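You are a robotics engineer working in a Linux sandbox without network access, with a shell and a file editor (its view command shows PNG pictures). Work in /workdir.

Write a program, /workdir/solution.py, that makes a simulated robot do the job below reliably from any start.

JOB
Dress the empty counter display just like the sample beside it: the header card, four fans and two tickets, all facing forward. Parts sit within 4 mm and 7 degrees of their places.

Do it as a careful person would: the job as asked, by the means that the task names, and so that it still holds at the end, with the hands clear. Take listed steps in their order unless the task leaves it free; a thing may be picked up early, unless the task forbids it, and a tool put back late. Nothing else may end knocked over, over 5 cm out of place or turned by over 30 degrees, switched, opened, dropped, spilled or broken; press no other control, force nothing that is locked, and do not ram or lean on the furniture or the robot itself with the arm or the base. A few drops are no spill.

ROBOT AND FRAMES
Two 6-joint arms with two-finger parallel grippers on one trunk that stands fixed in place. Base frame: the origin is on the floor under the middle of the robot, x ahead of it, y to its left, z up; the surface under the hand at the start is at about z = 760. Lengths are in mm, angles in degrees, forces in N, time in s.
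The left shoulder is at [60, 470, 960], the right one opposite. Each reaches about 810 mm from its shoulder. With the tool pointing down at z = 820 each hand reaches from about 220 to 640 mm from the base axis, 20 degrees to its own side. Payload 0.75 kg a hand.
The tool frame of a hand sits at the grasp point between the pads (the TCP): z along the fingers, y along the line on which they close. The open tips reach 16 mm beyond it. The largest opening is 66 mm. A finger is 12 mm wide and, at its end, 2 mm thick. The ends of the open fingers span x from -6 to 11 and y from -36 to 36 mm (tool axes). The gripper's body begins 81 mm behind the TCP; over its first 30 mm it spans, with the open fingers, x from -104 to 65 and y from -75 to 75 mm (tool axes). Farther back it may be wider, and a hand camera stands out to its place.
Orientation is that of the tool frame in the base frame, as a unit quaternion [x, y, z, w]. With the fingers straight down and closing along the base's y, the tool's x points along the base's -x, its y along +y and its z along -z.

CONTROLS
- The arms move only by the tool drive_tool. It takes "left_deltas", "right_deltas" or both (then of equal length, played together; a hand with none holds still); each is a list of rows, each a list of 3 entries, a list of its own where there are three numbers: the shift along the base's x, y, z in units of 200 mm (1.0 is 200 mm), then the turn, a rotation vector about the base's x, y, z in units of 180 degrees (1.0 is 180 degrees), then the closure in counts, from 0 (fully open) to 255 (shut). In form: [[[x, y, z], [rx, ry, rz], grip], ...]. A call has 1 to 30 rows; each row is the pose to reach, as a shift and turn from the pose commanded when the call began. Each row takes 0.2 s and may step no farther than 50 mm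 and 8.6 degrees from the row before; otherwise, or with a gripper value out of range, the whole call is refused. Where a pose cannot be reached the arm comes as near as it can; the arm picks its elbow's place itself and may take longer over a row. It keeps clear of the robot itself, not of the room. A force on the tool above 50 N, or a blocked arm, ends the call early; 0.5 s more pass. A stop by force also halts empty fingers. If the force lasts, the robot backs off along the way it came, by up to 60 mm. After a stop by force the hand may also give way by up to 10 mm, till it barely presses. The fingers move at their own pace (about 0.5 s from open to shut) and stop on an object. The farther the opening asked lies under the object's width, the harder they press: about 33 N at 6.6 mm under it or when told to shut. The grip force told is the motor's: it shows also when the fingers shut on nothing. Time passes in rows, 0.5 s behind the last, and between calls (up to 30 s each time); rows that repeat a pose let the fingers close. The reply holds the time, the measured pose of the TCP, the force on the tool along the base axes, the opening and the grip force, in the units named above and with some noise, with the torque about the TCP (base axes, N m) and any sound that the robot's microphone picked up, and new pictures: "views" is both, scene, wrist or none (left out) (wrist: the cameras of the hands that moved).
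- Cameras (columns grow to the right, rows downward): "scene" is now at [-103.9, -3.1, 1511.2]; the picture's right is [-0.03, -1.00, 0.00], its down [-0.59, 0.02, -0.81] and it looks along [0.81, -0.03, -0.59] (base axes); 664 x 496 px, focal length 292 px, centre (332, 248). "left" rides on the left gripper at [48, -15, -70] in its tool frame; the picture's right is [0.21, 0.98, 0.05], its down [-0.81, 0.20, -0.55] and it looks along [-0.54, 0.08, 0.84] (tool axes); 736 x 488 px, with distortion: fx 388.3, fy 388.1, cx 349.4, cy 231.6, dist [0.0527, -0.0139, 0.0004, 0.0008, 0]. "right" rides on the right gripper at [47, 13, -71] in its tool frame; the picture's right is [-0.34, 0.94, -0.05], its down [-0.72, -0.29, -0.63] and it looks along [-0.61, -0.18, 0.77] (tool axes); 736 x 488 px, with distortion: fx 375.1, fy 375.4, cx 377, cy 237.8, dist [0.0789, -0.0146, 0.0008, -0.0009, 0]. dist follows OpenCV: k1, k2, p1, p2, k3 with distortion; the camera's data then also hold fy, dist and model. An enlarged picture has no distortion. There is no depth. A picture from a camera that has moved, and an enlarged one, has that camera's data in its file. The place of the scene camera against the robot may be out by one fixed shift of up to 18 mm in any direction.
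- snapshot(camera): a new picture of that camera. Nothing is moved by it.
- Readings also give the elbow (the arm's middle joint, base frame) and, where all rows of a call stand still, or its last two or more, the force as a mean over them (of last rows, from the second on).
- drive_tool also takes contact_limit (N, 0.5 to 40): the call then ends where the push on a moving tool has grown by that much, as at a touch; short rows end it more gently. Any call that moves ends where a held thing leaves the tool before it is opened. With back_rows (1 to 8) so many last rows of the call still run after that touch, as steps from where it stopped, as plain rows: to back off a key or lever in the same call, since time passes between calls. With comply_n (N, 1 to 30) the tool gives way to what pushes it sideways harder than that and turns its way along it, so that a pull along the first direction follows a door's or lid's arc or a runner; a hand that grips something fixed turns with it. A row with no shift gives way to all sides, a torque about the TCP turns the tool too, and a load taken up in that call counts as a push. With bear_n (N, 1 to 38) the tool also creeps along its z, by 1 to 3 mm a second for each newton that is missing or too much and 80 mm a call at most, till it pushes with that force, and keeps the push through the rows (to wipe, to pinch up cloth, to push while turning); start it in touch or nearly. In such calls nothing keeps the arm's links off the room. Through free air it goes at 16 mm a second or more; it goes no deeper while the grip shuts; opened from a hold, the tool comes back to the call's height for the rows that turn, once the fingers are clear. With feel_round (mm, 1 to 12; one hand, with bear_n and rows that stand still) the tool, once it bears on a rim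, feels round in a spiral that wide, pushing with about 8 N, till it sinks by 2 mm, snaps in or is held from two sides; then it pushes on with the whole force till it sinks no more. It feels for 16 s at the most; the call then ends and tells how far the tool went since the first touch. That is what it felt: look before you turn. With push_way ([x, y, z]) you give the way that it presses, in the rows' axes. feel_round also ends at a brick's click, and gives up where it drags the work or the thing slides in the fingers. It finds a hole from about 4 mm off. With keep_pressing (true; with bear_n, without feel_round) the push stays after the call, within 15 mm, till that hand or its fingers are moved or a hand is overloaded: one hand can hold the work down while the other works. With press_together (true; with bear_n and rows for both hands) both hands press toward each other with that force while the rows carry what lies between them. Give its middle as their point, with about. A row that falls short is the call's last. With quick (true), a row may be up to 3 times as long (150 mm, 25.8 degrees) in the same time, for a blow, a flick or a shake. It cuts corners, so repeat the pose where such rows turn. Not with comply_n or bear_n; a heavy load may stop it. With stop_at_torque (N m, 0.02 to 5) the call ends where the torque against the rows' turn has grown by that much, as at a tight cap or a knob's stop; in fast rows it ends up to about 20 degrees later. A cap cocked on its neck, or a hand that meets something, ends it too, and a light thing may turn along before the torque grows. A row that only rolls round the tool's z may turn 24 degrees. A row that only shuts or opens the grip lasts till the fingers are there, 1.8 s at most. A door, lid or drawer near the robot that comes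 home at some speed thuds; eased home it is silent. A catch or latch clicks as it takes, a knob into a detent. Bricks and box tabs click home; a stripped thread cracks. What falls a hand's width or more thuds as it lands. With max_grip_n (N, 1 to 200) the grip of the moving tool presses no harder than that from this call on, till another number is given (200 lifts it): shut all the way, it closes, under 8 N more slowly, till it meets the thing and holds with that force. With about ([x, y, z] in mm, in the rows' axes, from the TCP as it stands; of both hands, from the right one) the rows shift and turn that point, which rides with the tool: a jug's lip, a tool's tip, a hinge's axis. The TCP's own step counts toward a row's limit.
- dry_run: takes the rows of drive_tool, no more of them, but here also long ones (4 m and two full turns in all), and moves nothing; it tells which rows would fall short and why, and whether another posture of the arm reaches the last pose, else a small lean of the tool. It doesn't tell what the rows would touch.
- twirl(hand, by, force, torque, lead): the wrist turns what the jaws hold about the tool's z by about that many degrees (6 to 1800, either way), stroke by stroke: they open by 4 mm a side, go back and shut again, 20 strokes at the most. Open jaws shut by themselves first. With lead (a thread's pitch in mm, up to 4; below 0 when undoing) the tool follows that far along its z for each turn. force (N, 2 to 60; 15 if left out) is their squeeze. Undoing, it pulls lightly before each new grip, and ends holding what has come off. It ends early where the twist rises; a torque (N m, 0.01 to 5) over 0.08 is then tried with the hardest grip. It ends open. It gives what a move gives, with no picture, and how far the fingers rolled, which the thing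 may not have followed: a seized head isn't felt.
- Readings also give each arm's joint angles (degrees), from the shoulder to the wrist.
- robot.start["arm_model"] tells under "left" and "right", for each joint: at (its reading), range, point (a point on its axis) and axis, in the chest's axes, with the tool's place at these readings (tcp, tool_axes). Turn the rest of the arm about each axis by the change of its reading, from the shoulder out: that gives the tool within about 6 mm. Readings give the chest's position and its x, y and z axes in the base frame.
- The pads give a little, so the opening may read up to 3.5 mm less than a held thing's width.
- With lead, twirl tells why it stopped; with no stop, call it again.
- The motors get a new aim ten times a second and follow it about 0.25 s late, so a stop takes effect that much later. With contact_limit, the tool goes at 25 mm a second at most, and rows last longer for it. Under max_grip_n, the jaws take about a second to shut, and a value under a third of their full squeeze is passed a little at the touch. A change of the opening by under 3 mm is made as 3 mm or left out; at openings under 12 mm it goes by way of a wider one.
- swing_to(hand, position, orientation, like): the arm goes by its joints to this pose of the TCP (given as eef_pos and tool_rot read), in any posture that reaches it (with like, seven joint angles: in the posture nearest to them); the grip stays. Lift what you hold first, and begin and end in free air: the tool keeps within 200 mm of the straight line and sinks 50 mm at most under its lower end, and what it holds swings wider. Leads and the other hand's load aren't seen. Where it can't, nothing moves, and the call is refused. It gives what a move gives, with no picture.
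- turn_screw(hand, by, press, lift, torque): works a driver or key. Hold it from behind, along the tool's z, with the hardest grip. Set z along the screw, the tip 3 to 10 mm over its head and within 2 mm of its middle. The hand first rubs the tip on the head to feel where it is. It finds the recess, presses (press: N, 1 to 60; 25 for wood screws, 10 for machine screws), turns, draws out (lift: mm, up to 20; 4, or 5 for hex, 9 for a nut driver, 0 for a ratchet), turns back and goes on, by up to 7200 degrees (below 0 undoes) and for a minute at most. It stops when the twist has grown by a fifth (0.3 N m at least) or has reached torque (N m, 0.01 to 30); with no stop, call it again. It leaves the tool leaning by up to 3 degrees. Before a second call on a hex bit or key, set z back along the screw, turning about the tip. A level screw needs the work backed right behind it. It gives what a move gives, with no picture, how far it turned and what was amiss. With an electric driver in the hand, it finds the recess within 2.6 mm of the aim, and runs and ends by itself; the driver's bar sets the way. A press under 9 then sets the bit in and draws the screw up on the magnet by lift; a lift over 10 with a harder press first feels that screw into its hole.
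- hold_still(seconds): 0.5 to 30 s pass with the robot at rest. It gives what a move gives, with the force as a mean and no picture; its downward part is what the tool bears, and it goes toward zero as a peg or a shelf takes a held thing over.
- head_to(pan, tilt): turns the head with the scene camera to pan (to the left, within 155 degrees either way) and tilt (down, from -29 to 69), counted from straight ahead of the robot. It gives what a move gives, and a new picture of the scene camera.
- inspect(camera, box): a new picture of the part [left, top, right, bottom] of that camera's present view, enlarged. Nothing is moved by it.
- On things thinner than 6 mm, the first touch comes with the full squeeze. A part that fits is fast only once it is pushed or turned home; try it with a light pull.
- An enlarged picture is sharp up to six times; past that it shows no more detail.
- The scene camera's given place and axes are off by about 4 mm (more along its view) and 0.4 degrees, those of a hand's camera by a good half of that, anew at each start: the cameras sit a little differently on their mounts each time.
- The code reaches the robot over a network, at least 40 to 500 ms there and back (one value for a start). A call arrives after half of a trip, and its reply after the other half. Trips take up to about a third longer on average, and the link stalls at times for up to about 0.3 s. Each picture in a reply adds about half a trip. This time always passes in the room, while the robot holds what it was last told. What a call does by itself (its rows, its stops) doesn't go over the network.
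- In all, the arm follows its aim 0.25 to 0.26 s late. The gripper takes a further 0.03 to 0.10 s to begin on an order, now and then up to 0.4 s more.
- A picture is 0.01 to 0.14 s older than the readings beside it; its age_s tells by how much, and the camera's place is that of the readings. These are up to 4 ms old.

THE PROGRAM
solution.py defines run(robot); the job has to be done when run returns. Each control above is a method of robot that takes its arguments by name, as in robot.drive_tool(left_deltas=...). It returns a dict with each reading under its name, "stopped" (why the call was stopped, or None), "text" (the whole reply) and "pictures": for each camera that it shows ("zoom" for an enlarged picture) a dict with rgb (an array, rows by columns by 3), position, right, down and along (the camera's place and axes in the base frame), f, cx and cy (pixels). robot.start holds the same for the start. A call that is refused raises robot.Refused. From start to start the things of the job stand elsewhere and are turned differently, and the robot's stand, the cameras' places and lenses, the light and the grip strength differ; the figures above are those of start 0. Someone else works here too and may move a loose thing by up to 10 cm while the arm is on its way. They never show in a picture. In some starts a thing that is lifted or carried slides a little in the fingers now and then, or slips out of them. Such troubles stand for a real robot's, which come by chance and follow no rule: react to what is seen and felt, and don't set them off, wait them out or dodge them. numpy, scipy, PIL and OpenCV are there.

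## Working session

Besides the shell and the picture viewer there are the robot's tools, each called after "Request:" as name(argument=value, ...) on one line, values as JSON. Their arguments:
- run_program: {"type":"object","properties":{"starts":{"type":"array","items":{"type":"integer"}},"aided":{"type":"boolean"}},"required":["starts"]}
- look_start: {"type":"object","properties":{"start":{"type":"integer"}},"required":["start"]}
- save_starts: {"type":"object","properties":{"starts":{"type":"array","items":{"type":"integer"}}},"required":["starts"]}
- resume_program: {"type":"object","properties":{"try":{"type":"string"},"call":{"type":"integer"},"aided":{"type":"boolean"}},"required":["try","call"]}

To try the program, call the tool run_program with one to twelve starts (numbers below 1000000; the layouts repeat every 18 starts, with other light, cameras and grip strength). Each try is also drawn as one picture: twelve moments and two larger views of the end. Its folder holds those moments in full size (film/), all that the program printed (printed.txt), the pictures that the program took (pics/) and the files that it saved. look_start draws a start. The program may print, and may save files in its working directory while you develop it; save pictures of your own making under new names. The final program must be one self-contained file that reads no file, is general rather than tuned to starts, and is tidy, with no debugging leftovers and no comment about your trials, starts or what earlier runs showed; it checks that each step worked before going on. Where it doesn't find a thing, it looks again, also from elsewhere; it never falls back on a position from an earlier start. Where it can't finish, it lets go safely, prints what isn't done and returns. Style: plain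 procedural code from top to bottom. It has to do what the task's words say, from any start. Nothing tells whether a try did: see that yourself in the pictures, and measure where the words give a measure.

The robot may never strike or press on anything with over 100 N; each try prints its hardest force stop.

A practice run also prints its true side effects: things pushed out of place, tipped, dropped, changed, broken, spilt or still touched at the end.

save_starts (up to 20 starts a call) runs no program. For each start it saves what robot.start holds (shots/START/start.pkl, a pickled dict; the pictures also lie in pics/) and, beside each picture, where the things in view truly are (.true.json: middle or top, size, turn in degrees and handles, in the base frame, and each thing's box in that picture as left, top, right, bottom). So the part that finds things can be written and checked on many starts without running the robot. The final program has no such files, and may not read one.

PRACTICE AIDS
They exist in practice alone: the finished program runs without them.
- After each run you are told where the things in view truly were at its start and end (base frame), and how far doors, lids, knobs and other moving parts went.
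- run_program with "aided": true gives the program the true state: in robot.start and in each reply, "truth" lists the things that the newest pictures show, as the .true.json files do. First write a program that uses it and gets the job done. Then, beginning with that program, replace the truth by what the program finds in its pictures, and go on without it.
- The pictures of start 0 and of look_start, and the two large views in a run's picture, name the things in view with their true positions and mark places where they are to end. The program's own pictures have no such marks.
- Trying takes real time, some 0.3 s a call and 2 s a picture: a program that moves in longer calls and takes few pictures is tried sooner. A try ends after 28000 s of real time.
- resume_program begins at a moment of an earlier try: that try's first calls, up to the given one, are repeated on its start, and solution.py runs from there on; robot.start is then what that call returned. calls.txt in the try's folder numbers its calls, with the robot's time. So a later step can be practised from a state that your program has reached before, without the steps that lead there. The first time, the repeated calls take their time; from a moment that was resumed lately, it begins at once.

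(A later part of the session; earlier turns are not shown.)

```bash
cd /workdir && cat src/c_edges.py src/f_sight.py
```

```text
# ---------------------------------------------------------------- matching shapes to the edges in a picture


def to_lab(rgb):
    rgb = np.asarray(rgb, np.float32) / 255
    return cv2.cvtColor(rgb.reshape(-1, 1, 3), cv2.COLOR_RGB2Lab).reshape(rgb.shape)


def make_view(picture, camera):
    """A picture freed of distortion, with the camera's frame as it was read."""
    rgb = np.ascontiguousarray(picture['rgb'], np.uint8)
    f, centre = picture['f'], np.array([picture['cx'], picture['cy']]) - 0.5
    if picture.get('dist') is not None:
        plain = np.array([[f, 0, centre[0]], [0, f, centre[1]], [0, 0, 1]])
        lens = plain.copy()
        lens[1, 1] = picture.get('fy', f)
        maps = cv2.initUndistortRectifyMap(lens, np.asarray(picture['dist'], float), None, plain,
                                           rgb.shape[1::-1], cv2.CV_32FC1)
        rgb = cv2.remap(rgb, *maps, cv2.INTER_CUBIC, borderMode=cv2.BORDER_REPLICATE)
    axes = Rotation.from_matrix(np.column_stack([picture['right'], picture['down'], picture['along']])).as_matrix()
    return {'camera': camera, 'rgb': rgb, 'lab': cv2.GaussianBlur(to_lab(rgb), (0, 0), 0.7), 'f': f,
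            'centre': centre, 'size': np.array(rgb.shape[1::-1]), 'read': pose(axes, picture['position'])}


def pixels(view, points):
    """Where points given in the camera's frame fall in the picture."""
    return view['centre'] + view['f'] * points[..., :2] / np.maximum(points[..., 2:], 1.0)


def normals(view, T, points, directions):
    d = pixels(view, apply(T, points + 0.1 * directions)) - pixels(view, apply(T, points))
    return d[:, ::-1] * [1, -1] / (norm(d, axis=1)[:, None] + 1e-12)


def cast(bodies, rays, up):
    """Depth and rough colour seen along rays (x/z, y/z); bodies are pairs of solids and their frame in the camera."""
    depth = np.full(len(rays), np.inf)
    rgb = np.tile(np.array(BENCH_COLOUR, float), (len(rays), 1))
    directions = np.column_stack([rays, np.ones(len(rays))])
    for solids, T in bodies:
        back = inv(T)
        own_up = unit(back[:3, :3] @ up)
        for s in solids:
            corners = apply(T, s['points'])
            if corners[:, 2].max() < 1:
                continue
            near = np.arange(len(rays))
            if corners[:, 2].min() > 1:
                flat = corners[:, :2] / corners[:, 2:]
                (x0, y0), (x1, y1) = flat.min(0), flat.max(0)
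                near = np.flatnonzero((rays[:, 0] >= x0) & (rays[:, 0] <= x1) & (rays[:, 1] >= y0) & (rays[:, 1] <= y1))
            if not len(near):
                continue
            faces = s['planes'][:, :3]
            slope = directions[near] @ (faces @ back[:3, :3]).T + 1e-12
            t = -(faces @ back[:3, 3] + s['planes'][:, 3]) / slope
            entries = np.where(slope < 0, t, -np.inf)
            entry = entries.max(1)
            hit = (entry < np.where(slope > 0, t, np.inf).min(1)) & (entry > 0) & (entry < depth[near])
            light = np.clip(faces[entries.argmax(1)[hit]] @ own_up, -0.3, 1)[:, None]
            depth[near[hit]] = entry[hit]
            rgb[near[hit]] = s['colour'] + light * (s['lit'] - s['colour'])
    return depth, rgb


def outline(view, solids, T, others=(), gap=5.0, margin=0):
    """Points on those edges of a shape that should show in the view, with the change of colour across each.

    High above the bench the background is unknown; there the change is given as zero, and any edge will do.
    """
    a = np.concatenate([s['points'][s['edges'][:, 0]] for s in solids])
    b = np.concatenate([s['points'][s['edges'][:, 1]] for s in solids])
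    counts = np.minimum(norm(pixels(view, apply(T, a)) - pixels(view, apply(T, b)), axis=1) / gap + 0.6, 200).astype(int)
    edge = np.repeat(np.arange(len(a)), counts)
    along = (np.arange(len(edge)) - np.repeat(np.cumsum(counts) - counts, counts) + 0.5) / counts[edge]
    points = a[edge] + (b - a)[edge] * along[:, None]
    directions = (b - a)[edge] / norm((b - a)[edge], axis=1)[:, None]
    ahead = apply(T, points)
    uv = pixels(view, ahead)
    inside = (ahead[:, 2] > 15) & (uv > 2 - margin).all(1) & (uv < view['size'] - 3 + margin).all(1)
    points, directions, distance, uv = points[inside], directions[inside], ahead[inside, 2], uv[inside]
    if not len(points):
        return {'points': points, 'directions': directions, 'steps': points}
    across = 0.4 * normals(view, T, points, directions)
    rays = (np.concatenate([uv + across, uv - across]) - view['centre']) / view['f']
    depth, rgb = cast([(solids, T), *others], rays, view['read'][2, :3])
    sides = to_lab(np.nan_to_num(rgb)).reshape(2, -1, 3)
    steps = sides[0] - sides[1]
    unknown = np.isinf(depth).reshape(2, -1).any(0) & (apply(view['read'] @ T, points)[:, 2] > W['level'] + 70)
    shown = (~np.isnan(rgb[:, 0]).reshape(2, -1).any(0) & (unknown | (norm(steps, axis=1) > 11))
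             & (np.abs(depth.reshape(2, -1).min(0) - distance) < 4 * distance / view['f'] + 0.5))
    steps = steps * (~unknown / (norm(steps, axis=1) + 1e-6))[:, None]
    return {'points': points[shown], 'directions': directions[shown], 'steps': steps[shown]}


def thinned(line, count):
    keep = np.unique(np.linspace(0, len(line['points']) - 1, min(count, len(line['points']))).astype(int))
    return {key: values[keep] for key, values in line.items()}


def nearest_edges(view, T, line, reach):
    """For each outline point: its normal, and the weight and offset of the best like edge along it."""
    uv = pixels(view, apply(T, line['points']))
    n = normals(view, T, line['points'], line['directions'])
    offsets = np.arange(-np.ceil(2 * reach) - 2, np.ceil(2 * reach) + 3) / 2
    profile = 0
    for aside in (-1.5, 0, 1.5):
        at = ((uv + aside * n[:, ::-1] * [1, -1])[:, None] + offsets[:, None] * n[:, None]).astype(np.float32)
        profile += cv2.remap(view['lab'], at[..., 0], at[..., 1], cv2.INTER_LINEAR, borderMode=cv2.BORDER_REPLICATE) / 3
    change = profile[:, 2:] - profile[:, :-2]
    slope = np.where(line['steps'].any(1)[:, None], np.einsum('nkc,nc->nk', change, line['steps']), norm(change, axis=2) - 1.5)
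    before, here, after, offsets = slope[:, :-2], slope[:, 1:-1], slope[:, 2:], offsets[2:-2]
    weight = np.where((here >= before) & (here > after) & (here > 1.5), here / (np.abs(here) + 5), 0)
    best = np.arange(len(uv)), (weight * np.exp(-0.7 * (offsets / reach) ** 2)).argmax(1)
    peak = 0.25 * (before - after)[best] / np.minimum((before - 2 * here + after)[best], -1e-6)
    return n, weight[best], offsets[best[1]] + np.clip(peak, -0.25, 0.25)


def confirmed(view, T, line):
    """Which outline points lie on a like edge of the picture."""
    _, weight, offset = nearest_edges(view, T, line, 2)
    return (weight > 0.27) & (np.abs(offset) < 1.2)


def edge_field(view, cell):
    """The picture's colour gradients, of bounded length, and their direction without sign, in cells of so many pixels."""
    if ('field', cell) not in view:
        soft = cv2.GaussianBlur(view['lab'], (0, 0), 0.5 * cell)
        x, y = (cv2.Sobel(soft, cv2.CV_32F, k, 1 - k)[::cell, ::cell] for k in (1, 0))
        length = np.sqrt((x * x + y * y).sum(2, keepdims=True)) + 1e-6
        unsigned = 0.8 * np.dstack([(x * x - y * y).sum(2), (2 * x * y).sum(2)]) / length
        view['field', cell] = np.dstack([x, y, unsigned]) / (length + 40 / cell ** 0.5)
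    return view['field', cell]


def fit_map(view, T, line, reach, cell):
    """How well an outline fits when shifted in the picture by up to reach pixels, cell by cell."""
    field, r = edge_field(view, cell), int(np.ceil(reach / cell))
    at = np.round(pixels(view, apply(T, line['points'])) / cell).astype(int)
    x, y = normals(view, T, line['points'], line['directions']).T[..., None]
    unknown = ~line['steps'].any(1)[:, None]
    wanted = np.hstack([x * line['steps'], y * line['steps'], unknown * (x * x - y * y), unknown * 2 * x * y])
    total = np.zeros((2 * r + 1, 2 * r + 1), np.float32)
    rows, columns = field.shape[:2]
    for (u, v), gradient in zip(at.tolist(), wanted.astype(np.float32)):
        u0, u1, v0, v1 = max(u - r, 0), min(u + r + 1, columns), max(v - r, 0), min(v + r + 1, rows)
        if u0 < u1 and v0 < v1:
            total[v0 - v + r:v1 - v + r, u0 - u + r:u1 - u + r] += field[v0:v1, u0:u1] @ gradient
    return total / max(len(at), 1)


def slide(view, T, line, reach, cell):
    """The shift in the picture, within reach pixels, at which an outline fits best, and its score."""
    scores = fit_map(view, T, line, reach, cell)
    v, u = np.unravel_index(scores.argmax(), scores.shape)
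    return (np.array([u, v]) - len(scores) // 2) * cell, scores.max()


def refine(items, frames, x, spread, reaches):
    """Adjust parameters x, expected within spread of zero, till the outlines lie on the pictures' edges.

    items are pairs of a view and an outline; frames(x) gives for each the shape's frame in the camera.
    """
    x, prior = np.array(x, float), 1 / np.square(spread)
    for reach in reaches:
        now = np.array(frames(x))
        change = np.stack([(np.array(frames(x + d)) - now)[:, :3] * 1e3 for d in 1e-3 * np.eye(len(x))], -1)
        slopes, offsets, weights = [], [], []
        for (view, line), T, dT in zip(items, now, change):
            n, weight, offset = nearest_edges(view, T, line, reach)
            p = apply(T, line['points'])
            sideways = np.column_stack([n, -(n * p[:, :2]).sum(1) / p[:, 2]]) * view['f'] / p[:, 2:]
            lever = sideways[:, :, None] * np.column_stack([line['points'], np.ones(len(p))])[:, None]
            slopes.append(lever.reshape(-1, 12) @ dT.reshape(12, -1))
            offsets.append(offset)
            weights.append(weight)
        slopes, offsets, weights = np.concatenate(slopes), np.concatenate(offsets), np.concatenate(weights)
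        step = np.zeros(len(x))
        for width in reach / np.arange(1.0, 5.0):
            trust = 0.3 * weights / (1 + ((offsets - slopes @ step) / width) ** 2) ** 1.5
            information = slopes.T @ (slopes * trust[:, None]) + np.diag(prior)
            step = np.linalg.solve(information, slopes.T @ (trust * offsets) - x * prior)
        x += step
    return x


def on_level(view, camera, uv, z):
    """The point at height z that shows at a pixel."""
    ray = camera[:3, :3] @ np.r_[(uv - view['centre']) / view['f'], 1]
    return camera[:3, 3] + ray * (z - camera[2, 3]) / ray[2]


def distinct(places, count):
    """The best few of a list of (score, position, yaw, size) that differ from each other."""
    kept = []
    for place in sorted(places, key=lambda p: -p[0]):
        if len(kept) < count and all(norm(place[1] - p[1]) > 12 or abs((place[2] - p[2] + 180) % 360 - 180) > 10 for p in kept):
            kept.append(place)
    return kept


def scan(view, camera, solids, stance, level, yaws, sizes):
    """Search a view for a shape that stands on the bench in a given stance, turned by one of the yaws.

    Returns the likeliest places, each as (score, frame, size).
    """
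    def seen_at(at, yaw, size):
        return inv(camera) @ shift(*at) @ turn('z', yaw) @ scaled(size) @ stance

    def slid(line, at, yaw, size, reach, cell):
        offset, score = slide(view, seen_at(at, yaw, size), line, reach, cell)
        return score, on_level(view, camera, pixels(view, apply(inv(camera), at)) + offset, level), yaw, size

    anchors = [on_level(view, camera, np.array([u, v]), level)
               for u in range(64, view['size'][0] + 32, 120) for v in range(64, view['size'][1] + 32, 120)]
    rough, closer, places = [], [], []
    for yaw in yaws:
        line = thinned(outline(view, solids, seen_at(np.mean(anchors, axis=0), yaw, 1), margin=300), 120)
        rough += [slid(line, anchor, yaw, size, 64, 4) for anchor in anchors for size in sizes]
    for _, at, yaw, size in distinct(rough, 8):
        line = thinned(outline(view, solids, seen_at(at, yaw, size), margin=300), 200)
        for step in (2.5, 1.5, 0.8):
            trials = [(yaw + d, size + k) for d in (-step, 0, step) for k in (-step / 150, 0, step / 150)
                      if min(sizes) - 0.012 < size + k < max(sizes) + 0.012]
            score, at, yaw, size = max((slid(line, at, *trial, 16, 2) for trial in trials), key=lambda p: p[0])
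        closer.append((score, at, yaw, size))
    for _, at, yaw, size in distinct(closer, 3):
        def frames(x):
            return [seen_at(at + [x[0], x[1], 0], yaw + x[2], size + x[3] / 100)]

        line = outline(view, solids, frames(np.zeros(4))[0], margin=300)
        x = refine([(view, line)], frames, np.zeros(4), [10, 10, 5, 1], (5, 4, 3, 2, 2))
        T = frames(x)[0]
        size += x[3] / 100
        places.append((slide(view, T, line, 0, 2)[1] * confirmed(view, T, line).mean(), camera @ T @ scaled(1 / size), size))
    return places


def colour_at(view, T, points):
    """The colour of the picture at points of a shape, leaving out the paler half of them."""
    u, v = np.clip(np.round(pixels(view, apply(T, points))), 0, view['size'] - 1).astype(int).T
    strength = norm(view['lab'][v, u, 1:], axis=1)
    return np.median(view['rgb'][v, u][strength >= np.median(strength)], axis=0)


# ---------------------------------------------------------------- measuring things and arms by sight

WOBBLE = {'plinth': 0.03, 'rest': 0.03, 'sample': 0.03, 'fan': 1.0, 'card': 1.5, 'ticket': 3.0}


def middle(name):
    """The middle of a thing, in its own frame."""
    blocks = np.reshape(BLOCKS[kind(name)], (-1, 3, 2))
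    return (blocks.min((0, 2)) + blocks.max((0, 2))) / 2 * W['size']


def corners(name, T):
    return apply(T @ scaled(W['size']), np.concatenate([box(*block) for block in BLOCKS[kind(name)]]))


def seat(name, plinth=None):
    """The frame in which a part is to end."""
    return (W['frames']['plinth'] if plinth is None else plinth) @ shift(*SEATS[name][:3, 3] * W['size'])


def hand_view(hand):
    view = make_view(W['robot'].snapshot(camera=hand)['pictures'][hand], hand)
    W['q'][hand] = view['q'] = inverse(hand, view['read'] @ inv(W['on tool'][hand]))
    view['trim'] = view['expected trim'] = W['trim'][hand]
    view['slack'] = W['slack'][hand]
    return view


def scene_view(points, border=25):
    """An enlarged picture from the scene camera that takes in the points and a border (mm) round them."""
    wide = W['wide view']
    ahead = apply(inv(camera_frame(wide)), points)
    uv = pixels(wide, ahead)
    span = np.ptp(uv, axis=0) + 2 * border * wide['f'] / ahead[:, 2].min()
    half = wide['size'] / 2 * np.clip((span / wide['size']).max(), 1 / 6, 0.9)
    centre = np.clip((uv.min(0) + uv.max(0)) / 2, half, wide['size'] - half)
    area = [int(v) for v in np.r_[centre - half, centre + half]]
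    return make_view(W['robot'].inspect(camera='scene', box=area)['pictures']['zoom'], 'scene')


def camera_frame(view):
    """Where a view's camera truly was."""
    camera = view['camera']
    on_mount = twist(W['mount'][camera])
    if camera == 'scene':
        return view['read'] @ on_mount
    return forward(camera, view['q'] + W['offset'][camera] + view['trim']) @ W['on tool'][camera] @ on_mount


def in_view(view, name):
    return inv(camera_frame(view)) @ W['frames'][name] @ scaled(W['size'])


def outlines(view, names, margin=0):
    """The outlines of the named things, as far as other things and the hands leave them in sight."""
    bodies = {name: (W['shapes'][name], in_view(view, name)) for name in W['frames']}
    for hand in HANDS:
        T = inv(W['on tool'][hand] @ twist(W['mount'][hand])) if hand == view['camera'] else inv(camera_frame(view)) @ tool(hand)
        bodies[hand] = (gripper_shape(W['reading'][hand + '_grip_width']), T)
    lines = {name: outline(view, *bodies[name], [body for key, body in bodies.items() if key != name], margin=margin)
             for name in names}
    return {name: line for name, line in lines.items() if len(line['points']) >= 6}


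def align(view, names, reach, rolls=(0,), nearer=(0,)):
    """Set a hand view's trim roughly: by the turn of the camera that best brings the things onto the picture."""
    camera = camera_frame(view)
    lines = [(in_view(view, name), thinned(line, 150)) for name, line in outlines(view, names, reach / 2).items()]
    if not lines:
        return
    line = {'points': np.concatenate([apply(T, line['points']) for T, line in lines]),
            'directions': np.concatenate([line['directions'] @ T[:3, :3].T for T, line in lines]),
            'steps': np.concatenate([line['steps'] for _, line in lines])}
    best = np.eye(4)
    for share, cell in ((1, 4), (0.4, 2)):
        trials = [turn('z', roll * share) @ shift(0, 0, -d * share) @ best for roll in rolls for d in nearer]
        (offset, _), best = max(((slide(view, T, line, reach * share, cell), T) for T in trials), key=lambda t: t[0][1])
        best = twist(np.degrees([0, 0, 0, -offset[1], offset[0], 0]) / (1.15 * view['f'])) @ best
    hand = view['camera']
    q = view['q'] + W['offset'][hand]
    view['trim'] = inverse(hand, camera @ inv(best) @ inv(camera) @ forward(hand, q + view['trim'])) - q


def adjust(views, doubt, rounds=((8, 6, 4, 3), (3, 2, 2)), calibrating=False):
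    """Fit the frames of things to the views, and with them each hand view's trim.

    doubt gives for each thing how far (mm) it may be from where it is thought to be, and a view's slack how
    far (degrees) its trim may be from the expected one.  When calibrating, the joints' offsets, the cameras'
    mounts, the things' size and the bench's level are fitted too.
    Returns the outline for each view and thing, marked with which of its points are confirmed.
    """
    holder = {name: hand for hand, name in W['held'].items()}
    spreads = {('trim', i): [view.get('slack', 0)] * 6 for i, view in enumerate(views)}
    for name, d in doubt.items():
        wobble, angle = WOBBLE[kind(name)], np.degrees(d / max(norm(middle(name)), 60))
        if name in holder:
            spreads[name] = [d, min(d, 0.7), d, min(angle, 3), angle, min(angle, 3)]
        else:
            spreads[name] = np.array([d, d, 0.1 + wobble / 4, wobble, wobble, angle]) * (d > 0)
    known = 1.0 if calibrating else 0.0
    spreads.update({('offset', hand): np.array([1, 0.5, 0.5, 3, 3, 3]) * known for hand in HANDS})
    spreads.update({('mount', hand): [0.5 * known] * 3 + [0.1 * known] * 3 for hand in HANDS})
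    spreads.update({('mount', 'scene'): [10 * known] * 3 + [0.4 * known] * 3, 'bench': [3 * known, 10 * known]})
    spread = np.concatenate(list(spreads.values()))
    free, cuts = spread > 0, np.cumsum([len(s) for s in spreads.values()])[:-1]
    was, in_hand = dict(W['frames']), dict(W['in hand'])
    size, level, offset, mount = W['size'], W['level'], dict(W['offset']), dict(W['mount'])

    def take_on(x):
        everything = np.zeros(len(spread))
        everything[free] = x
        value = dict(zip(spreads, np.split(everything, cuts)))
        W['size'], W['level'] = size + value['bench'][0] / 100, level + value['bench'][1]
        W['offset'] = {hand: offset[hand] + np.radians(value['offset', hand]) for hand in HANDS}
        W['mount'] = {camera: mount[camera] + value['mount', camera] for camera in mount}
        for i, view in enumerate(views):
            if view['camera'] in HANDS:
                W['trim'][view['camera']] = view['trim'] = view['expected trim'] + np.radians(value['trim', i])
        for name in doubt:
            if name in holder:
                hand = holder[name]
                W['in hand'][hand] = shift(*PINCH) @ twist(value[name]) @ shift(*-PINCH) @ in_hand[hand]
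                W['frames'][name] = tool(hand) @ W['in hand'][hand]
            else:
                pivot = shift(*apply(was[name], middle(name) * (kind(name) == 'fan')))
                W['frames'][name] = shift(0, 0, W['level'] - level) @ pivot @ twist(value[name]) @ inv(pivot) @ was[name]

    def frames(x):
        take_on(x)
        cameras = [inv(camera_frame(view)) for view in views]
        things = {name: W['frames'][name] @ scaled(W['size']) for name in doubt}
        return [cameras[i] @ things[name] for i, name in lines]

    x = np.zeros(len(spread))
    x[:6 * len(views)] = np.degrees([view.get('trim', np.zeros(6)) - view.get('expected trim', 0) for view in views]).ravel()
    x = x[free]
    for reaches in rounds:
        take_on(x)
        lines = {(i, name): line for i, view in enumerate(views) for name, line in outlines(view, doubt).items()}
        if not lines:
            return {}
        x = refine([(views[i], line) for (i, _), line in lines.items()], frames, x, spread[free], reaches)
    for ((i, _), line), T in zip(lines.items(), frames(x)):
        line['confirmed'] = confirmed(views[i], T, line)
    snapshot_fit(views, lines)  #D
    return lines


def share_seen(lines, *keys):
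    """The share of confirmed outline points, of all things or a named one, along the axis that is confirmed worst."""
    lines = [line for pair, line in lines.items() if all(key in pair for key in keys)]
    if not lines:
        return 0.0
    ok, directions = (np.concatenate([line[key] for line in lines]) for key in ('confirmed', 'directions'))
    across = 1 - directions ** 2
    return ((ok @ across + 15 * ok.mean()) / (across.sum(0) + 15)).min()
```

```bash
cd /workdir && cat src/g_survey.py src/h_plan.py; cat dev/z_debug.py
```

```text
# ---------------------------------------------------------------- finding the things

ON_ITS_SIDE = shift(0, 0, 24.7) @ turn('y', 86.8) @ shift(0, 0, -86.7)
ON_ITS_BACK = shift(0, 0, 23.5) @ turn('x', -81.5) @ shift(0, 0, -78)
FAN_STANCES = [ON_ITS_SIDE, ON_ITS_SIDE @ turn('z', 180), ON_ITS_BACK, ON_ITS_BACK @ turn('z', 180), np.eye(4)]
CARD_STANCES = [shift(0, 0, 9.6) @ turn('x', lean) for lean in (-1.4, 1.4)]
FACING_US = range(-135, -44, 3)
HEAD_ANGLES = ((5, 48), (-8, 56))


def part_colour(view, name, T):
    """The colour that a fan's head or a ticket's margin shows in a view, for the part at frame T."""
    ahead = inv(camera_frame(view)) @ T @ scaled(W['size'])
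    if kind(name) == 'ticket':
        points = [(x, -1, z) for x in range(-19, 20, 2) for z in range(20, 40, 2)]
    else:
        x, _, z = inv(ahead)[:3, 3] - [0, 0, 145]
        points = [(28 * np.cos(a), y, 145 + 28 * np.sin(a)) for a in np.arctan2(z, x) + np.linspace(-0.6, 0.6, 7)
                  for y in range(-10, 19, 4)]
    return colour_at(view, ahead, points)


def likeness(a, b):
    """1 for two colours of the same hue, falling toward 0."""
    one, two = (complex(*to_lab(colour)[1:]) for colour in (a, b))
    return np.exp(-(np.angle(one * two.conjugate()) / 0.7) ** 2) * min(2 * abs(one) / (abs(two) + 1), 1)


def coloured_shape(name):
    colour = W['colours'][name]
    return fan_shape(colour * 135 / (colour @ [0.3, 0.6, 0.1])) if name in FANS else ticket_shape(colour * 175 / colour.max())


def bench_views():
    return [scene_view(np.add([(250, 0, 0), (720, 0, 260), (480, -300, 0), (480, 300, 0)], [0, y, W['level']]))
            for y in (-290, 110, 510)]


def on_the_free_bench(point):
    """Whether a point is on the front part of the bench, and not in the sample."""
    x, y, _ = apply(inv(W['frames']['sample']), point)
    return y < 150 and (abs(x) > 130 or abs(y) > 60)


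def candidates(name, views, stances, yaws):
    """Where a thing may be, likeliest first, as (score, frame, size)."""
    found = []
    sizes = [W['size']] if 'plinth' in W['frames'] else np.arange(0.88, 1.15, 0.035)
    for view, stance in itertools.product(views, stances):
        for score, T, size in scan(view, camera_frame(view), W['shapes'][name], stance, W['level'], yaws, sizes):
            like = 2 * likeness(part_colour(view, name, T), W['colours'][name]) if name in FANS else 1
            found.append((score * like * (name not in SEATS or on_the_free_bench(apply(T, middle(name)))), T, size))
    return sorted(found, key=lambda f: -f[0])


def find(name, views, stances=(np.eye(4),)):
    """Find a thing in the views and make sure of it in a close view of its own, which is returned."""
    for _, T, _ in candidates(name, views, stances, range(0, 360, 8) if name in FANS else FACING_US)[:3]:
        view = scene_view(corners(name, T), 45)
        score, T, size = candidates(name, [view], [shift(*-T[:2, 3], -W['level']) @ T], range(-6, 7, 2))[0]
        log('find', name, round(score, 2), T[:3, 3], round(size, 3))  #D
        if score > (0.35 if 'plinth' not in W['frames'] else 0.2):
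            if 'plinth' not in W['frames']:
                W['size'] = size
            W['frames'][name] = T
            return view
    raise Setback(f'the {name} is not to be seen')


def find_near(name, view, frames, reach):
    """Find a thing within reach (mm) of one of the given frames, at the same height."""
    W['frames'][name] = frames[len(frames) // 2]
    camera, best = camera_frame(view), (0.0, None)
    for line, T in itertools.product(outlines(view, [name]).values(), frames):
        ahead = inv(camera) @ T @ scaled(W['size'])
        offset, score = slide(view, ahead, line, reach * view['f'] / ahead[2, 3], 2)
        T = pose(T[:3, :3], on_level(view, camera, pixels(view, ahead[:3, 3]) + offset, T[2, 3]))
        like = likeness(part_colour(view, name, T), W['colours'][name]) if name in W['colours'] else 1
        best = max(best, (score * like, T), key=lambda b: b[0])
    log('near', name, round(best[0], 2))  #D
    if best[0] < 0.08:
        raise Setback(f'the {name} is not to be seen')
    W['frames'][name] = best[1]


def find_rest_under_card():
    guess = W['frames']['card'] @ shift(0, -40 * W['size'], 0)
    guess = shift(*guess[:2, 3], W['level']) @ turn('z', np.degrees(np.arctan2(guess[1, 0], guess[0, 0])))
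    view = scene_view(corners('rest', guess), 45)
    find_near('rest', view, [guess @ turn('z', a) for a in range(-8, 9)], 45)
    return view


def find_on_rest(name, view):
    find_near(name, view, [W['frames']['rest'] @ shift(*np.array([x, -38.3, 9.6]) * W['size']) for x in range(-72, 73, 4)], 2.5)


def survey():
    """Find all things with the scene camera, and read from the sample which colour belongs where."""
    views = bench_views()
    close = {name: find(name, views) for name in ('plinth', 'sample')}
    for name in FANS + TICKETS:
        W['colours'][name] = part_colour(close['sample'], name, seat(name, W['frames']['sample']))
        W['shapes'][name] = coloured_shape(name)
    close.update({name: find(name, views, FAN_STANCES[:1]) for name in FANS})
    close['card'] = find('card', views, CARD_STANCES)
    close['rest'] = find_rest_under_card()
    for name in TICKETS:
        find_on_rest(name, close['rest'])
    return list(close.values())


def aimed_at(hand, point, direction, distance, roll):
    """The tool frame from which a hand's camera looks along a direction, with a point above the fingers in its picture."""
    z = unit(direction)
    x = unit(np.cross(z, [0, 0, 1]))
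    camera = pose(np.column_stack([x, np.cross(z, x), z]), point - distance * z) @ turn('z', roll) @ turn('x', -12)
    return camera @ inv(W['on tool'][hand])


def calibration_postures(hand, count=5):
    """Postures well clear of everything, as unlike as can be, that each show a thing to the hand's camera."""
    random, postures = np.random.default_rng(1), []
    for name in ['plinth', 'plinth', 'sample' if hand == 'left' else 'rest'] * 300:
        point = apply(W['frames'][name], [0, -40, 30])
        direction = spin(2, random.uniform(-0.7, 0.7)) @ unit((point - SHOULDER[hand]) * [1, 0.6, 0]) - [0, 0, random.uniform(0.7, 3)]
        postures.append(inverse(hand, aimed_at(hand, point, direction, random.uniform(240, 380), random.uniform(-75, 75))))
    postures = np.array([q for q in postures if joint_room(q) > 12 and 0.9 < q[2] < 2.4 and np.abs(q[[3, 5]]).max() < 2])
    postures = postures[gap_to_room(arm_balls(hand, postures, hand_balls(hand)), W['frames']) > 60]
    chosen = [postures[norm(postures - postures.mean(0), axis=1).argmin()]]
    while len(chosen) < count:
        chosen.append(postures[norm((postures[:, None] - chosen) * [2, 2, 2, 1, 1.5, 1], axis=2).min(1).argmax()])
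    return chosen[:1] + sorted(chosen[1:], key=lambda q: q[3] + q[5])


def calibrate(scene_views):
    """Find the offsets of the arms' joints and of the cameras' mounts from views of the things on the bench."""
    views = []
    for hand in HANDS:
        for q in calibration_postures(hand):
            travel(hand, q, 50)
            views.append(hand_view(hand))
        travel(hand, PARK[hand], 50)
    keep('cal', (views, scene_views))  #D
    fit_calibration(views, scene_views)


def fit_mount(hand, views):
    """Find where a hand's camera sits from how the open fingertips show in its pictures."""
    def frames(x):
        return [inv(W['on tool'][hand] @ twist(x))] * len(views)

    line = outline(views[0], fingertips_shape(W['reading'][hand + '_grip_width']), inv(W['on tool'][hand]))
    start = np.zeros(6)
    start[:2] = np.median([slide(view, inv(W['on tool'][hand]), line, 24, 2)[0] for view in views], axis=0) * -95 / views[0]['f']
    W['mount'][hand] = refine([(view, line) for view in views], frames, start, [2, 2, 2.5, 0.01, 0.01, 0.01], (12, 9, 6, 4, 3, 2))
    log('mount', hand, W['mount'][hand], np.mean([confirmed(v, frames(W['mount'][hand])[0], line) for v in views]))  #D


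def fit_calibration(views, scene_views):
    for hand in HANDS:
        fit_mount(hand, [view for view in views if view['camera'] == hand])
    good = []
    for view in views:
        align(view, W['frames'], 80, range(-12, 13, 3), (-24, -8, 8, 24))
        view['slack'] = 3.0
        if share_seen(adjust([view], dict.fromkeys(W['frames'], 0), [(20, 16, 12, 9, 6, 4, 3)])) > 0.3:
            good.append(view)
        view['slack'] = SLACK_AFTER_LOOK
    adjust(good + scene_views, dict.fromkeys(W['frames'], 20), [(6, 4, 3), (3, 2, 2)], calibrating=True)
    W['trim'] = {hand: np.zeros(6) for hand in HANDS}


def wake(robot):
    W.clear()
    W.update({'robot': robot, 'size': 1.0, 'level': 760.0, 'frames': {}, 'colours': {}, 'q': {}, 'failures': Counter(), 'draws': Counter(),
              'shapes': {'plinth': plinth_shape(), 'rest': rest_shape(), 'sample': sample_shape(), 'card': card_shape()},
              'mount': {camera: np.zeros(6) for camera in HANDS + ('scene',)}})
    for key, value in (('offset', np.zeros(6)), ('trim', np.zeros(6)), ('held', None), ('in hand', None), ('grip', 0),
                       ('width held', 0), ('release', None), ('slack', SLACK_AFTER_TRAVEL)):
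        W[key] = dict.fromkeys(HANDS, value)
    note(robot.start)
    W['aim'] = dict(W['q'])
    W['lead'] = {hand: np.array([-PLAY, PLAY]) for hand in HANDS}
    W['on tool'] = {hand: inv(tool_as_read(hand)) @ make_view(robot.start['pictures'][hand], hand)['read'] for hand in HANDS}


def turn_head(pan, tilt):
    if W.get('head') != (pan, tilt):
        W['wide view'] = make_view(W['robot'].head_to(pan=pan, tilt=tilt)['pictures']['scene'], 'scene')
        W['head'] = pan, tilt


# ---------------------------------------------------------------- choosing grips

SPARE_OPENING = {'card': 30.0, 'fan': 18.0, 'ticket': 16.0, 'plinth': 8.0, 'rest': 14.0}
RELEASE = {'card': 11.0, 'fan': 10.0, 'ticket': 12.0, 'plinth': 5.0, 'rest': 10.0}
SKEWS = {'card': (0,), 'fan': (0, 12, -12, 24, -24), 'ticket': (0, 2, 3.5, 5)}
BASE_SHIFTS = [(0, 0)] + [(-d * np.cos(a), d * np.sin(a)) for d, n in ((22, 3), (43, 7)) for a in np.linspace(-1.5, 1.5, n)]
BASE_TURNS = (0, 6, -6, 12, -12, 18, -18, 24, -24)
HANDOVER_COST = 2.5
STAND_OFF, LIFT = 55.0, 45.0


def grips(name):
    """The ways to hold a thing: tool frames in the thing's frame, the widths gripped and what each costs."""
    if ('grips', kind(name)) in W:
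        return W['grips', kind(name)]
    ways = []
    for degrees in range(-90, 91, 15 if name == 'card' else 10):
        sin, cos = np.sin(np.radians(degrees)), np.cos(np.radians(degrees))
        if kind(name) == 'fan' and abs(degrees) <= 50:
            for k, z in itertools.product((1, -1), (60, 80, 100)):
                ways.append(((4 * k, 0, z), (k * cos, 0, sin), 1, 24, abs(z - 90) / 40))
                ways.append(((0, k, z), (0, k * cos, sin), 0, 39.8, abs(z - 90) / 40))
        elif kind(name) == 'ticket' and abs(degrees) <= 60:
            ways += [((x, 0, 32), (sin, 0, -cos), 1, 2, abs(x) / 30) for x in (-12, 0, 12) if x * degrees <= 0]
        elif name == 'card':
            places = [(x, 213) for x in (-98, -50, 0, 50, 98) if abs(degrees) <= 45 and x * degrees <= 0]
            places += [(-98 * np.sign(degrees), z) for z in (100, 140, 180, 212) if abs(degrees) >= 45]
            ways += [((x, 0, z), (sin, 0, -cos), 1, 4, abs(x) / 100) for x, z in places]
        elif name == 'plinth' and 30 <= degrees <= 80:
            ways += [(SEATS[fan][:3, 3] + [0, -2, 22], (0, cos, -sin), 0, 51.5, abs(SEATS[fan][0, 3]) / 100) for fan in FANS]
        elif name == 'rest' and abs(degrees) <= 50:
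            ways += [((x, -38.3, 19), (sin, 0, -cos), 1, 13.4, abs(x) / 80) for x in (-80, 0, 80)]
    found = []
    for (point, along, axis, width, cost), flip in itertools.product(ways, (1, -1)):
        closing = flip * np.eye(3)[axis]
        G = pose(np.column_stack([np.cross(closing, along), closing, along]), np.array(point) * W['size']) @ shift(*-PINCH)
        if name == 'rest':
            G = shift(*G[:3, 3]) @ turn('x', 3) @ shift(*-G[:3, 3]) @ G
        if name in BASES or gap_to_thing(carried(G, gripper_balls(width * W['size'] + 9)), name, np.eye(4)) > 2.5:
            found.append((G, width * W['size'], cost))
    W['grips', kind(name)] = [np.array(column) for column in zip(*found)]
    return W['grips', kind(name)]


def shortfall(value, enough, least, weight):
    """A cost that is 0 where a value is enough, and grows without end toward the least that will do."""
    lack = np.clip((enough - value) / (enough - least), 0, 0.999)
    return np.where(value < least, np.inf, 0.5 * weight * lack ** 2 / np.sqrt(1 - lack))


def strain(hand, T, widths, spare, lift, frames):
    """For each tool frame, the cost of working there, from tight joints and narrow gaps.

    The open hand comes and goes along its own axis; the shut one moves straight up or down by lift.
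    """
    q = inverse(hand, np.stack([T, T @ shift(0, 0, -STAND_OFF), shift(0, 0, lift) @ T], 1))
    costs = shortfall(joint_room(q).min(1), 20, 0, 3) + shortfall(np.degrees(q[..., 2].min(1)), 85, 36, 5)
    for width in np.unique(widths):
        rows = np.isfinite(costs) & (widths == width)
        if rows.any():
            gaps = np.minimum(gap_to_room(arm_balls(hand, q[rows, :2], gripper_balls(width + spare)), frames).min(1),
                              gap_to_room(arm_balls(hand, q[rows, 2], gripper_balls(width)), frames))
            costs[rows] += shortfall(gaps, 14, 0, 3.5)
    return costs


def without(frames, name):
    return {key: T for key, T in frames.items() if key != name}


def skewed(name, G, degrees):
    """A grip that is out of true.  The shutting pads roll a fan round, and lean a ticket away from the card."""
    if name in FANS:
        return G @ shift(*PINCH) @ turn('x', degrees) @ shift(*-PINCH)
    return shift(0, 0, 6) @ turn('x', degrees) @ shift(0, 0, -6) @ G


def pick_costs(name, hand, frames):
    """For each skew of the tool and each grip, the cost of taking a part where it is."""
    G, widths, _ = grips(name)
    return np.array([strain(hand, frames[name] @ skewed(name, G, skew), widths, SPARE_OPENING[kind(name)], LIFT, without(frames, name))
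                     + (skew / (12 if name in FANS else 4)) ** 2 for skew in SKEWS[kind(name)]])


def put_costs(name, hand, frames, G, widths):
    """For each grip, the cost of seating a part with it."""
    return strain(hand, seat(name, frames['plinth']) @ G, widths, RELEASE[kind(name)], SEAT_DEPTH[kind(name)] + 14, without(frames, name))


def pair_costs(name, G, width):
    """The cost of each grip as the one that takes a part over from a hand that holds it with G."""
    others, widths, _ = grips(name)
    giver, gaps = carried(G, gripper_balls(width + 6)).astype(np.float32), np.zeros(len(others))
    for w in np.unique(widths):
        gaps[widths == w] = gap_between(carried(others[widths == w], gripper_balls(w + 6)).astype(np.float32), giver)
    return HANDOVER_COST + shortfall(gaps, 16, 4, 3) + np.maximum(others[:, :3, 2] @ G[:3, 2], 0)


def costs_to_go(name, frames, handovers):
    """For each hand and grip, the least cost of getting a part so held into its seat."""
    G, widths, costs = grips(name)
    if ('pairs', kind(name)) not in W:
        W['pairs', kind(name)] = np.array([pair_costs(name, *grip) for grip in zip(G, widths)])
    best = {hand: costs + put_costs(name, hand, frames, G, widths) for hand in HANDS}
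    for _ in range(handovers):
        best = {hand: np.minimum(best[hand], costs + (W['pairs', kind(name)] + best[OTHER[hand]]).min(1)) for hand in HANDS}
    return best


def whim(name, shape):
    """Chance costs that grow with each failed try on a part, so that the next try goes another way."""
    failures = W['failures'][name]
    return np.random.default_rng(failures).random(shape) * min(failures, 3)


def best_pick(name, frames):
    """The cheapest way to begin on a part, as (cost, hand, grip number, skew)."""
    to_go, options = costs_to_go(name, frames, 2), []
    for hand in HANDS:
        costs = pick_costs(name, hand, frames) + to_go[hand]
        costs += whim(name, costs.shape)
        k, i = np.unravel_index(costs.argmin(), costs.shape)
        options.append((costs[k, i], hand, i, SKEWS[kind(name)][k]))
    return min(options)


def best_order(names):
    """The cheapest order in which to seat the named parts.

    A card that stands outside its groove goes first, lest it topple; then the tickets, unless something is in their way.
    """
    frames = W['frames']

    @functools.cache
    def best(left):
        now = {name: seat(name) if name in names and name not in left else T for name, T in frames.items()}
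        costs = {name: best_pick(name, now)[0] for name in left.intersection(TICKETS)}
        if min(costs.values(), default=np.inf) > 15:
            costs.update({name: best_pick(name, now)[0] for name in left.difference(TICKETS)})
        return min([(min(cost, 100 + len(left)) + later, (name,) + order) for name, cost in costs.items()
                    for later, order in [best(left - {name})]], default=(0.0, ()))

    if 'card' in set(names) & set(riders('rest')) and abs((inv(frames['rest']) @ frames['card'])[1, 3] - 40 * W['size']) > 9:
        return ('card',) + best(frozenset(names) - {'card'})[1]
    return best(frozenset(names))[1]


def riders(base):
    """The parts that stand on the plinth or on the rest."""
    x0, x1, y0, y1, _, _ = np.array(BLOCKS[base][0]) * W['size']
    places = {name: inv(W['frames'][base]) @ T for name, T in standing().items() if name in SEATS}
    return [name for name, T in places.items() if x0 < T[0, 3] < x1 and y0 < T[1, 3] < y1 and T[2, 2] > 0.8]


def with_base_at(base, T):
    """The frames of all things after the plinth or the rest has moved, with what stands on it."""
    change = T @ inv(W['frames'][base])
    return {**W['frames'], **{name: change @ W['frames'][name] for name in [base] + riders(base)}}


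def access_costs(base, names, frames):
    """For each named part, a quick measure of how hard it is to take from the rest, or to seat on the plinth."""
    if base == 'rest':
        costs = [[pick_costs(name, hand, frames).min() for hand in HANDS] for name in names]
    else:
        bare = {name: T for name, T in frames.items() if name not in SEATS}
        full = {**bare, **{name: seat(name, frames['plinth']) for name in SEATS}}
        costs = [[put_costs(name, hand, full if name in FANS else bare, *grips(name)[:2]).min() for hand in HANDS] for name in names]
    return np.array([min(*pair, 40) for pair in costs])


def better_place(base, names):
    """If parts are hard to get at on a base: (base, hand, grip number, frame) for drawing it a little way round."""
    frames = W['frames']
    now = access_costs(base, names, frames)
    log('access', base, now)  #D
    if not (now > 6).any():
        return None
    G, widths, grip_costs = grips(base)
    x0, x1, y0, y1, _, top = BLOCKS[base][0]
    rim = np.array([(x, y, top, 1) for x in np.linspace(x0, x1, 15) for y in np.linspace(y0, y1, 5)]) * W['size']

    def holding(hand, frames):
        return strain(hand, frames[base] @ G, widths, RELEASE[base], 0, without(frames, base))

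    begin = {hand: grip_costs + holding(hand, frames) for hand in HANDS}
    best = (now.sum() - 1, None)
    for (x, y), angle in itertools.product(BASE_SHIFTS, BASE_TURNS):
        T = shift(x, y, 0) @ W['home'][base] @ turn('z', angle)
        balls, then = carried(T, rim), with_base_at(base, T)
        if sum(apart(T, frames[base])) < 10 or gap_to_room(balls, {name: then[name] for name in ('sample', *BASES) if name != base}) < 5:
            continue
        cost, hand, i = min((costs.min(), hand, costs.argmin()) for hand in HANDS for costs in [begin[hand] + holding(hand, then)])
        cost = cost / 4 + sum(max(25 - gap_to_thing(balls, fan, then[fan]), 0) / 20 for fan in FANS if fan in then and fan not in riders(base))
        if cost < best[0]:
            best = min(best, (cost + access_costs(base, names, then).sum(), (base, hand, i, T)), key=lambda b: b[0])
    return best[1]


def over_the_edge(points, border):
    """By how much points lie nearer to the bench's front edge than a border (mm)."""
    return np.maximum(BENCH_EDGE + border - apply(inv(W['frames']['sample']), points)[..., 1], 0)


def scattered(count, low, high):
    """Frames of any orientation, between two corners whose heights count from the bench."""
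    frames = np.tile(np.eye(4), (count, 1, 1))
    frames[:, :3, :3] = Rotation.random(count, 0).as_matrix()
    frames[:, :3, 3] = np.random.default_rng(0).uniform(low, high, (count, 3)) + [0, 0, W['level']]
    return frames


def meeting(name, giver, G):
    """A frame of the held part above the bench at which the other hand can take it with grip G, or None."""
    taker, held = OTHER[giver], inv(W['in hand'][giver])
    frames = scattered(20000, [250, -70, 140], [540, 70, 360]) @ shift(*-(held[:3, 3] + G[:3, 3]) / 2)
    to_camera = (inv(frames) @ camera_frame(W['wide view'])[:, 3])[:, :3]
    to_camera /= norm(to_camera, axis=1)[:, None]
    centres = frames[:, :3] @ np.r_[middle(name), 1]
    costs = 3 * to_camera[:, 2] ** 2 if name in FANS else 4 * (1 + to_camera[:, 1]) ** 2
    costs += 0.0 if kind(name) == 'ticket' else 0.7 * (1 - frames[:, 2, 2])
    costs += over_the_edge(centres, 110) / 80 + (centres[:, 2] - W['level']) / 400
    q = {hand: inverse(hand, np.stack([frames @ grip, frames @ grip @ shift(0, 0, -STAND_OFF - 15)], 1))
         for hand, grip in ((giver, held), (taker, G))}
    for hand in HANDS:
        costs += shortfall(joint_room(q[hand]).min(1), 30, 7, 3) + shortfall(np.degrees(q[hand][:, 0, 2]), 85, 48, 3)
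    costs += 0.25 * norm(q[giver][:, 0] - joints(giver), axis=1)
    for i in np.argsort(costs)[:300]:
        if np.isfinite(costs[i]) and all(gap_to_room(arm_balls(hand, q[hand][i], hand_balls(hand)), standing()).min() > 45
                                         for hand in HANDS):
            log('meeting', costs[i].round(1), centres[i].round(), over_the_edge(centres[i], 110).round())  #D
            return frames[i]
    return None


import pickle, time, os, traceback
np.set_printoptions(precision=2, suppress=True, linewidth=200)
DBG = {'t0': time.time(), 'n': 0, 'log': [], 'save': True}
def log(*a):
    DBG['log'].append('%4.0f %4.0f %4.0f #%d ' % (time.time() - DBG['t0'], time.process_time(), W['reading']['clock'], DBG['n']) + ' '.join(str(x) for x in a).replace('np.float64', '').replace('np.float32', ''))
    if DBG['save']: open('dbg.txt', 'a').write(DBG['log'][-1] + '\n')
    else: print(DBG['log'][-1])
def slim(o):
    if isinstance(o, dict): return {k: slim(v) for k, v in o.items() if k not in ('robot', 'lab', 'shapes', 'pictures') and not (isinstance(k, tuple) and k[0] == 'field')}
    if isinstance(o, (list, tuple)): return [slim(v) for v in o]
    return o
def keep(tag, data):
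    if DBG['save']: pickle.dump((slim(W), slim(data)), open('k%03d_%s.pkl' % (DBG['n'], tag), 'wb'))
def draw_fit(view, items):
    im = view['rgb'].copy()
    for T, line in items:
        for p, good in zip(pixels(view, apply(T, line['points'])), confirmed(view, T, line)):
            cv2.circle(im, tuple(int(v) for v in np.clip(np.round(p * 16), -1e6, 1e6)), 12, (0, 90, 255) if good else (255, 0, 255), -1, cv2.LINE_AA, 4)
    return im
def snapshot_fit(views, lines):
    names = list(dict.fromkeys(n for _, n in lines))
    log('  fit', ' '.join('%s/%s %.2f(%d)' % (views[i]['camera'][0], n[0] + n[-1], l['confirmed'].mean(), len(l['confirmed'])) for (i, n), l in lines.items()) if len(names) < 4 else '', '|', ' '.join('%s %.2f' % (n[0] + n[-1], share_seen(lines, n)) for n in names))
    ims = [draw_fit(v, [(in_view(v, n), l) for (j, n), l in lines.items() if j == i]) for i, v in enumerate(views)]
    DBG['ims'] = ims
    if DBG['save']:
        for i, im in enumerate(ims): cv2.imwrite('fit%03d_%d.jpg' % (DBG['n'], i), im[:, :, ::-1], [1, 92])
    DBG['n'] += 1
def truth_log():
    if 'truth' not in W['robot'].start: return
    import json
    tr = W['robot'].snapshot(camera='scene')['truth']; tr = tr['things'] if isinstance(tr, dict) else tr
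    open('truth.txt', 'a').write(json.dumps([W['reading']['clock'], [t for t in tr if t['name'] != 'trim strip']]) + '\n')


def guarded(f):
    def run(robot):
        cv2.setNumThreads(1)
        try: f(robot)
        except Exception: log(traceback.format_exc()); print('EXC')
    return run
def trace(hand, wanted, lead):
    e = forward(hand, W['q'][hand])[:3, 3] - forward(hand, wanted[-1])[:3, 3]
    if DBG['save']: open('trace.txt', 'a').write(f"{W['reading']['clock']:.0f} {hand[0]} step {np.degrees(wanted[-1]-wanted[0])} miss {np.degrees(wanted[-1]-W['q'][hand])} mm {e} w {np.degrees(lead[1]-lead[0])}\n")
def describe(name, G):
    p=apply(G,PINCH)/W['size']; z=G[:3,2]
    if name in FANS: return ('A' if abs(G[1,1])>.5 else 'B')+'%d/%d%s'%(round(p[2]),round(np.degrees(np.arcsin(z[2]))),'^' if G[2,0]>0 else 'v')
    return '%d,%d/%d%s'%(round(p[0]),round(p[2]),round(np.degrees(np.arctan2(z[0],-z[2]))),'^' if G[2,0]>0 else 'v')
```

```bash
cd /workdir && ls runs | tail -12; cat dev/lg; dev/lg 022_start7 'track|viewpoint' | cut -c1-220 | tail -70
```

```text
019_start2
019_start3
019_start4
019_start6
020_start0
022_start0
022_start11
022_start14
022_start4
022_start7
022_start9
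023_start9
#!/bin/bash
# lg run_start [grep -v pattern]
awk '/STOCK/{p=1} p' /workdir/runs/*$1/dbg.txt | cut -c11- | sed 's/  */ /g; s/\[ /[/g; s/array//g' | grep -Ev "${2:-XXXX}"
 584 #90 hold right card 2.9 [1.54 -0.15 -0.08 0.31 -0.23 0.06]
 584 #90 meeting 1.1 [396. -71. 983.] 0.0
 584 #90 PASS card 4.0 49,211/-45^ -98,212/75v
 586 #90 fit r/cd 0.66(187) s/cd 0.96(793) | cd 0.89
 586 #91 hold right card 2.9 [-0.1 -0.13 0.2 -0.14 -0.2 0.13]
 594 #91 fit l/cd 0.84(209) | cd 0.81
 594 #92 before [6.81 -40.04 -7.47 -0.47 1.36 -1.31]
 597 #92 fit l/cd 0.55(149) | cd 0.55
 597 #93 before [-0.61 0.89 -0.13 0.29 -0.02 0.02]
 600 #93 at [1.24 -0.68 0.33 -0.09 0.04 -0.07]
 602 #93 shut 2.9 3.9
 609 #93 fit l/cd 0.58(76) s/cd 0.99(860) | cd 0.84
 609 #94 hold left card 2.9 [-0.59 0.01 0.51 0.39 0.01 0.2 ]
 629 #94 fit l/cd 0.80(76) r/ph 0.85(569) r/cd 0.96(146) s/ph 0.84(408) s/cd 0.99(639) | cd 0.91 ph 0.82
 629 #95 watch [-2.37 14.68 52.3 -0.19 1.69 0.75] [-0.06 0.22 0.26 0.05 -0.05 -0.31]
 634 #95 fit l/cd 0.96(75) r/ph 0.76(369) r/cd 0.87(130) s/ph 0.84(717) s/cd 0.99(643) | cd 0.95 ph 0.80
 634 #96 watch [-3.11 1.36 38.97 0.66 1.62 -0.15] [0.05 -0.02 -0.08 0.02 0.02 -0.01]
 636 #96 line [-3.27 0.35 34.35 -0.04 1.68 0.25]
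 643 #96 in [4.51 1.16 25.96 0.32 -0.78 -0. ]
 643 #96 fit l/cd 0.90(77) r/ph 0.53(356) r/cd 0.96(148) s/ph 0.73(612) s/cd 0.99(618) | cd 0.96 ph 0.60
 643 #97 watch [-1.15 0.81 23.05 0.28 0.86 -0.02] [-0.01 0.03 0.24 0.06 1.58 -0.15]
 646 #97 fit l/cd 0.94(77) r/ph 0.68(360) r/cd 0.93(138) s/ph 0.82(703) s/cd 0.99(640) | cd 0.96 ph 0.77
 646 #98 watch [-1.34 0.08 34.51 0.44 0.91 -0.34] [0.06 -0.01 -0.06 -0.09 -0.01 0.31]
 650 #98 fit l/cd 0.96(77) r/ph 0.76(363) r/cd 0.96(134) s/ph 0.83(715) s/cd 0.99(645) | cd 0.96 ph 0.79
 650 #99 watch [-3.82 0.99 37.56 0.06 1.71 -0.02] [-0.01 -0. -0.02 0.03 0.03 -0.12]
 652 #99 line [-2.83 -0.32 34.41 0.03 1.6 -0.12]
 659 #99 in [1.29 -0.55 15.92 -0.01 -0.05 -0.08]
 659 #99 fit l/cd 0.86(77) r/ph 0.55(392) r/cd 0.94(156) s/ph 0.71(663) s/cd 1.00(618) | cd 0.94 ph 0.58
 659 #100 watch [-0.86 0.22 14.59 0.21 0.51 0.01] [0.04 -0.01 0.07 -0.18 0.4 0.1 ]
 662 #100 down [0.79 0.31 0.56 0.22 -0.06 -0.21]
 678 #100 near plinth 0.53
 678 #100 fit | ph 0.82 f2 0.71 f3 0.53 f4 0.71 cd 0.98 t2 0.61
 678 #101 near rest 0.45
 678 #101 fit s/rt 0.64(935) | rt 0.62
 678 #102 near fan 1 0.61
 678 #102 fit s/f1 0.85(460) | f1 0.76
 678 #103 STOCK {'f2': ((1.1), (1.2)), 'f3': ((2.0), (0.8)), 'f4': ((2.6), (1.4)), 'cd': ((1.0), (0.2)), 't2': ((0.5), (0.4))}
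 678 #103 access plinth [1.46]
 678 #103 access rest []
 678 #103 PICK fan 1 3.5 left A80/0v 0
 686 #103 fit l/f1 0.75(447) | f1 0.73
 686 #104 before [0.76 -1.02 -13.69 0.25 0.65 -0.7 ]
 688 #104 fit l/f1 0.73(485) | f1 0.72
 688 #105 before [0.63 0.72 0.42 0.04 0.45 0.24]
 690 #105 at [-0.43 0.45 0.36 0.15 -0.1 -0. ]
 691 #105 shut 22.5 23.2
 693 #105 fit l/f1 0.79(505) s/f1 0.73(321) | f1 0.76
 693 #106 hold left fan 1 22.5 [-0.62 0.23 0.24 -0.16 0.16 0.21]
 707 #106 fit l/f1 0.92(271) r/ph 0.88(714) r/f1 0.83(99) s/ph 0.84(977) s/f1 0.79(335) | f1 0.78 ph 0.79
 707 #107 watch [-4.14 -57.59 44.57 0.16 0.18 0.23] [-0.26 0.13 0.22 -0.31 -0.01 0. ]
 712 #107 fit l/f1 0.86(289) r/ph 0.89(713) r/f1 0.70(83) s/ph 0.83(880) s/f1 0.71(331) | f1 0.72 ph 0.83
 712 #108 watch [-0.41 -1.02 33. -0.31 0.27 -0.45] [-0.12 -0.17 0.1 0.48 0.06 -0.07]
 714 #108 line [-0.24 -0.67 30.1 -0.09 0.06 -0.25]
 721 #108 in [2.05 1.07 23.63 -0.19 -0.93 -0.19]
 721 #108 fit l/f1 0.88(291) r/ph 0.88(711) r/f1 0.85(81) s/ph 0.85(1102) s/f1 0.66(340) | f1 0.74 ph 0.77
 721 #109 watch [1.15 0.74 23.89 -0.23 -0.27 -0.31] [-0.07 -0.12 0.05 0.17 0.5 -0.27]
 724 #109 fit l/f1 0.93(289) r/ph 0.88(715) r/f1 0.71(73) s/ph 0.83(888) s/f1 0.69(332) | f1 0.72 ph 0.81
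 724 #110 watch [1.65 1.53 36.86 -0.17 -0.19 -0.43] [0.1 -0.01 -0.06 0.08 -0.03 -0.02]
 728 #110 fit l/f1 0.94(286) r/ph 0.89(710) r/f1 0.74(81) s/ph 0.83(881) s/f1 0.73(339) | f1 0.75 ph 0.81
 728 #111 watch [-0.27 -0.34 35.18 0.41 0.2 -0.09] [-0.15 -0.04 0.09 0.15 0.01 -0.02]
 730 #111 line [-0.05 0.41 31.72 -0.03 0.05 -0.01]
 737 #111 in [0.24 0.06 15.52 -0.26 -0.1 0.11]
 737 #111 fit l/ph 0.00(67) l/f1 0.87(281) r/ph 0.90(710) r/f1 0.82(80) s/ph 0.86(1110) s/f1 0.63(304) | ph 0.79 f1 0.71
 737 #112 watch [-0.12 0.15 15.51 -0.07 0.08 -0. ] [0.19 -0.12 -0.14 0.27 0.06 -0.02]
 740 #112 down [0.66 0.16 0.23 -0.32 0. -0.18]
 758 #112 near plinth 0.53
 758 #112 fit | ph 0.80 f1 0.73 f2 0.66 f3 0.44 f4 0.65 cd 1.00 t2 0.61
 758 #113 near rest 0.47
 758 #113 fit s/rt 0.64(935) | rt 0.63
 758 #114 STOCK {'f1': ((1.0), (1.1)), 'f2': ((0.8), (1.1)), 'f3': ((1.3), (0.6)), 'f4': ((2.8), (1.5)), 'cd': ((1.7), (0.6)), 't2': ((0.5), (0.5))}
```

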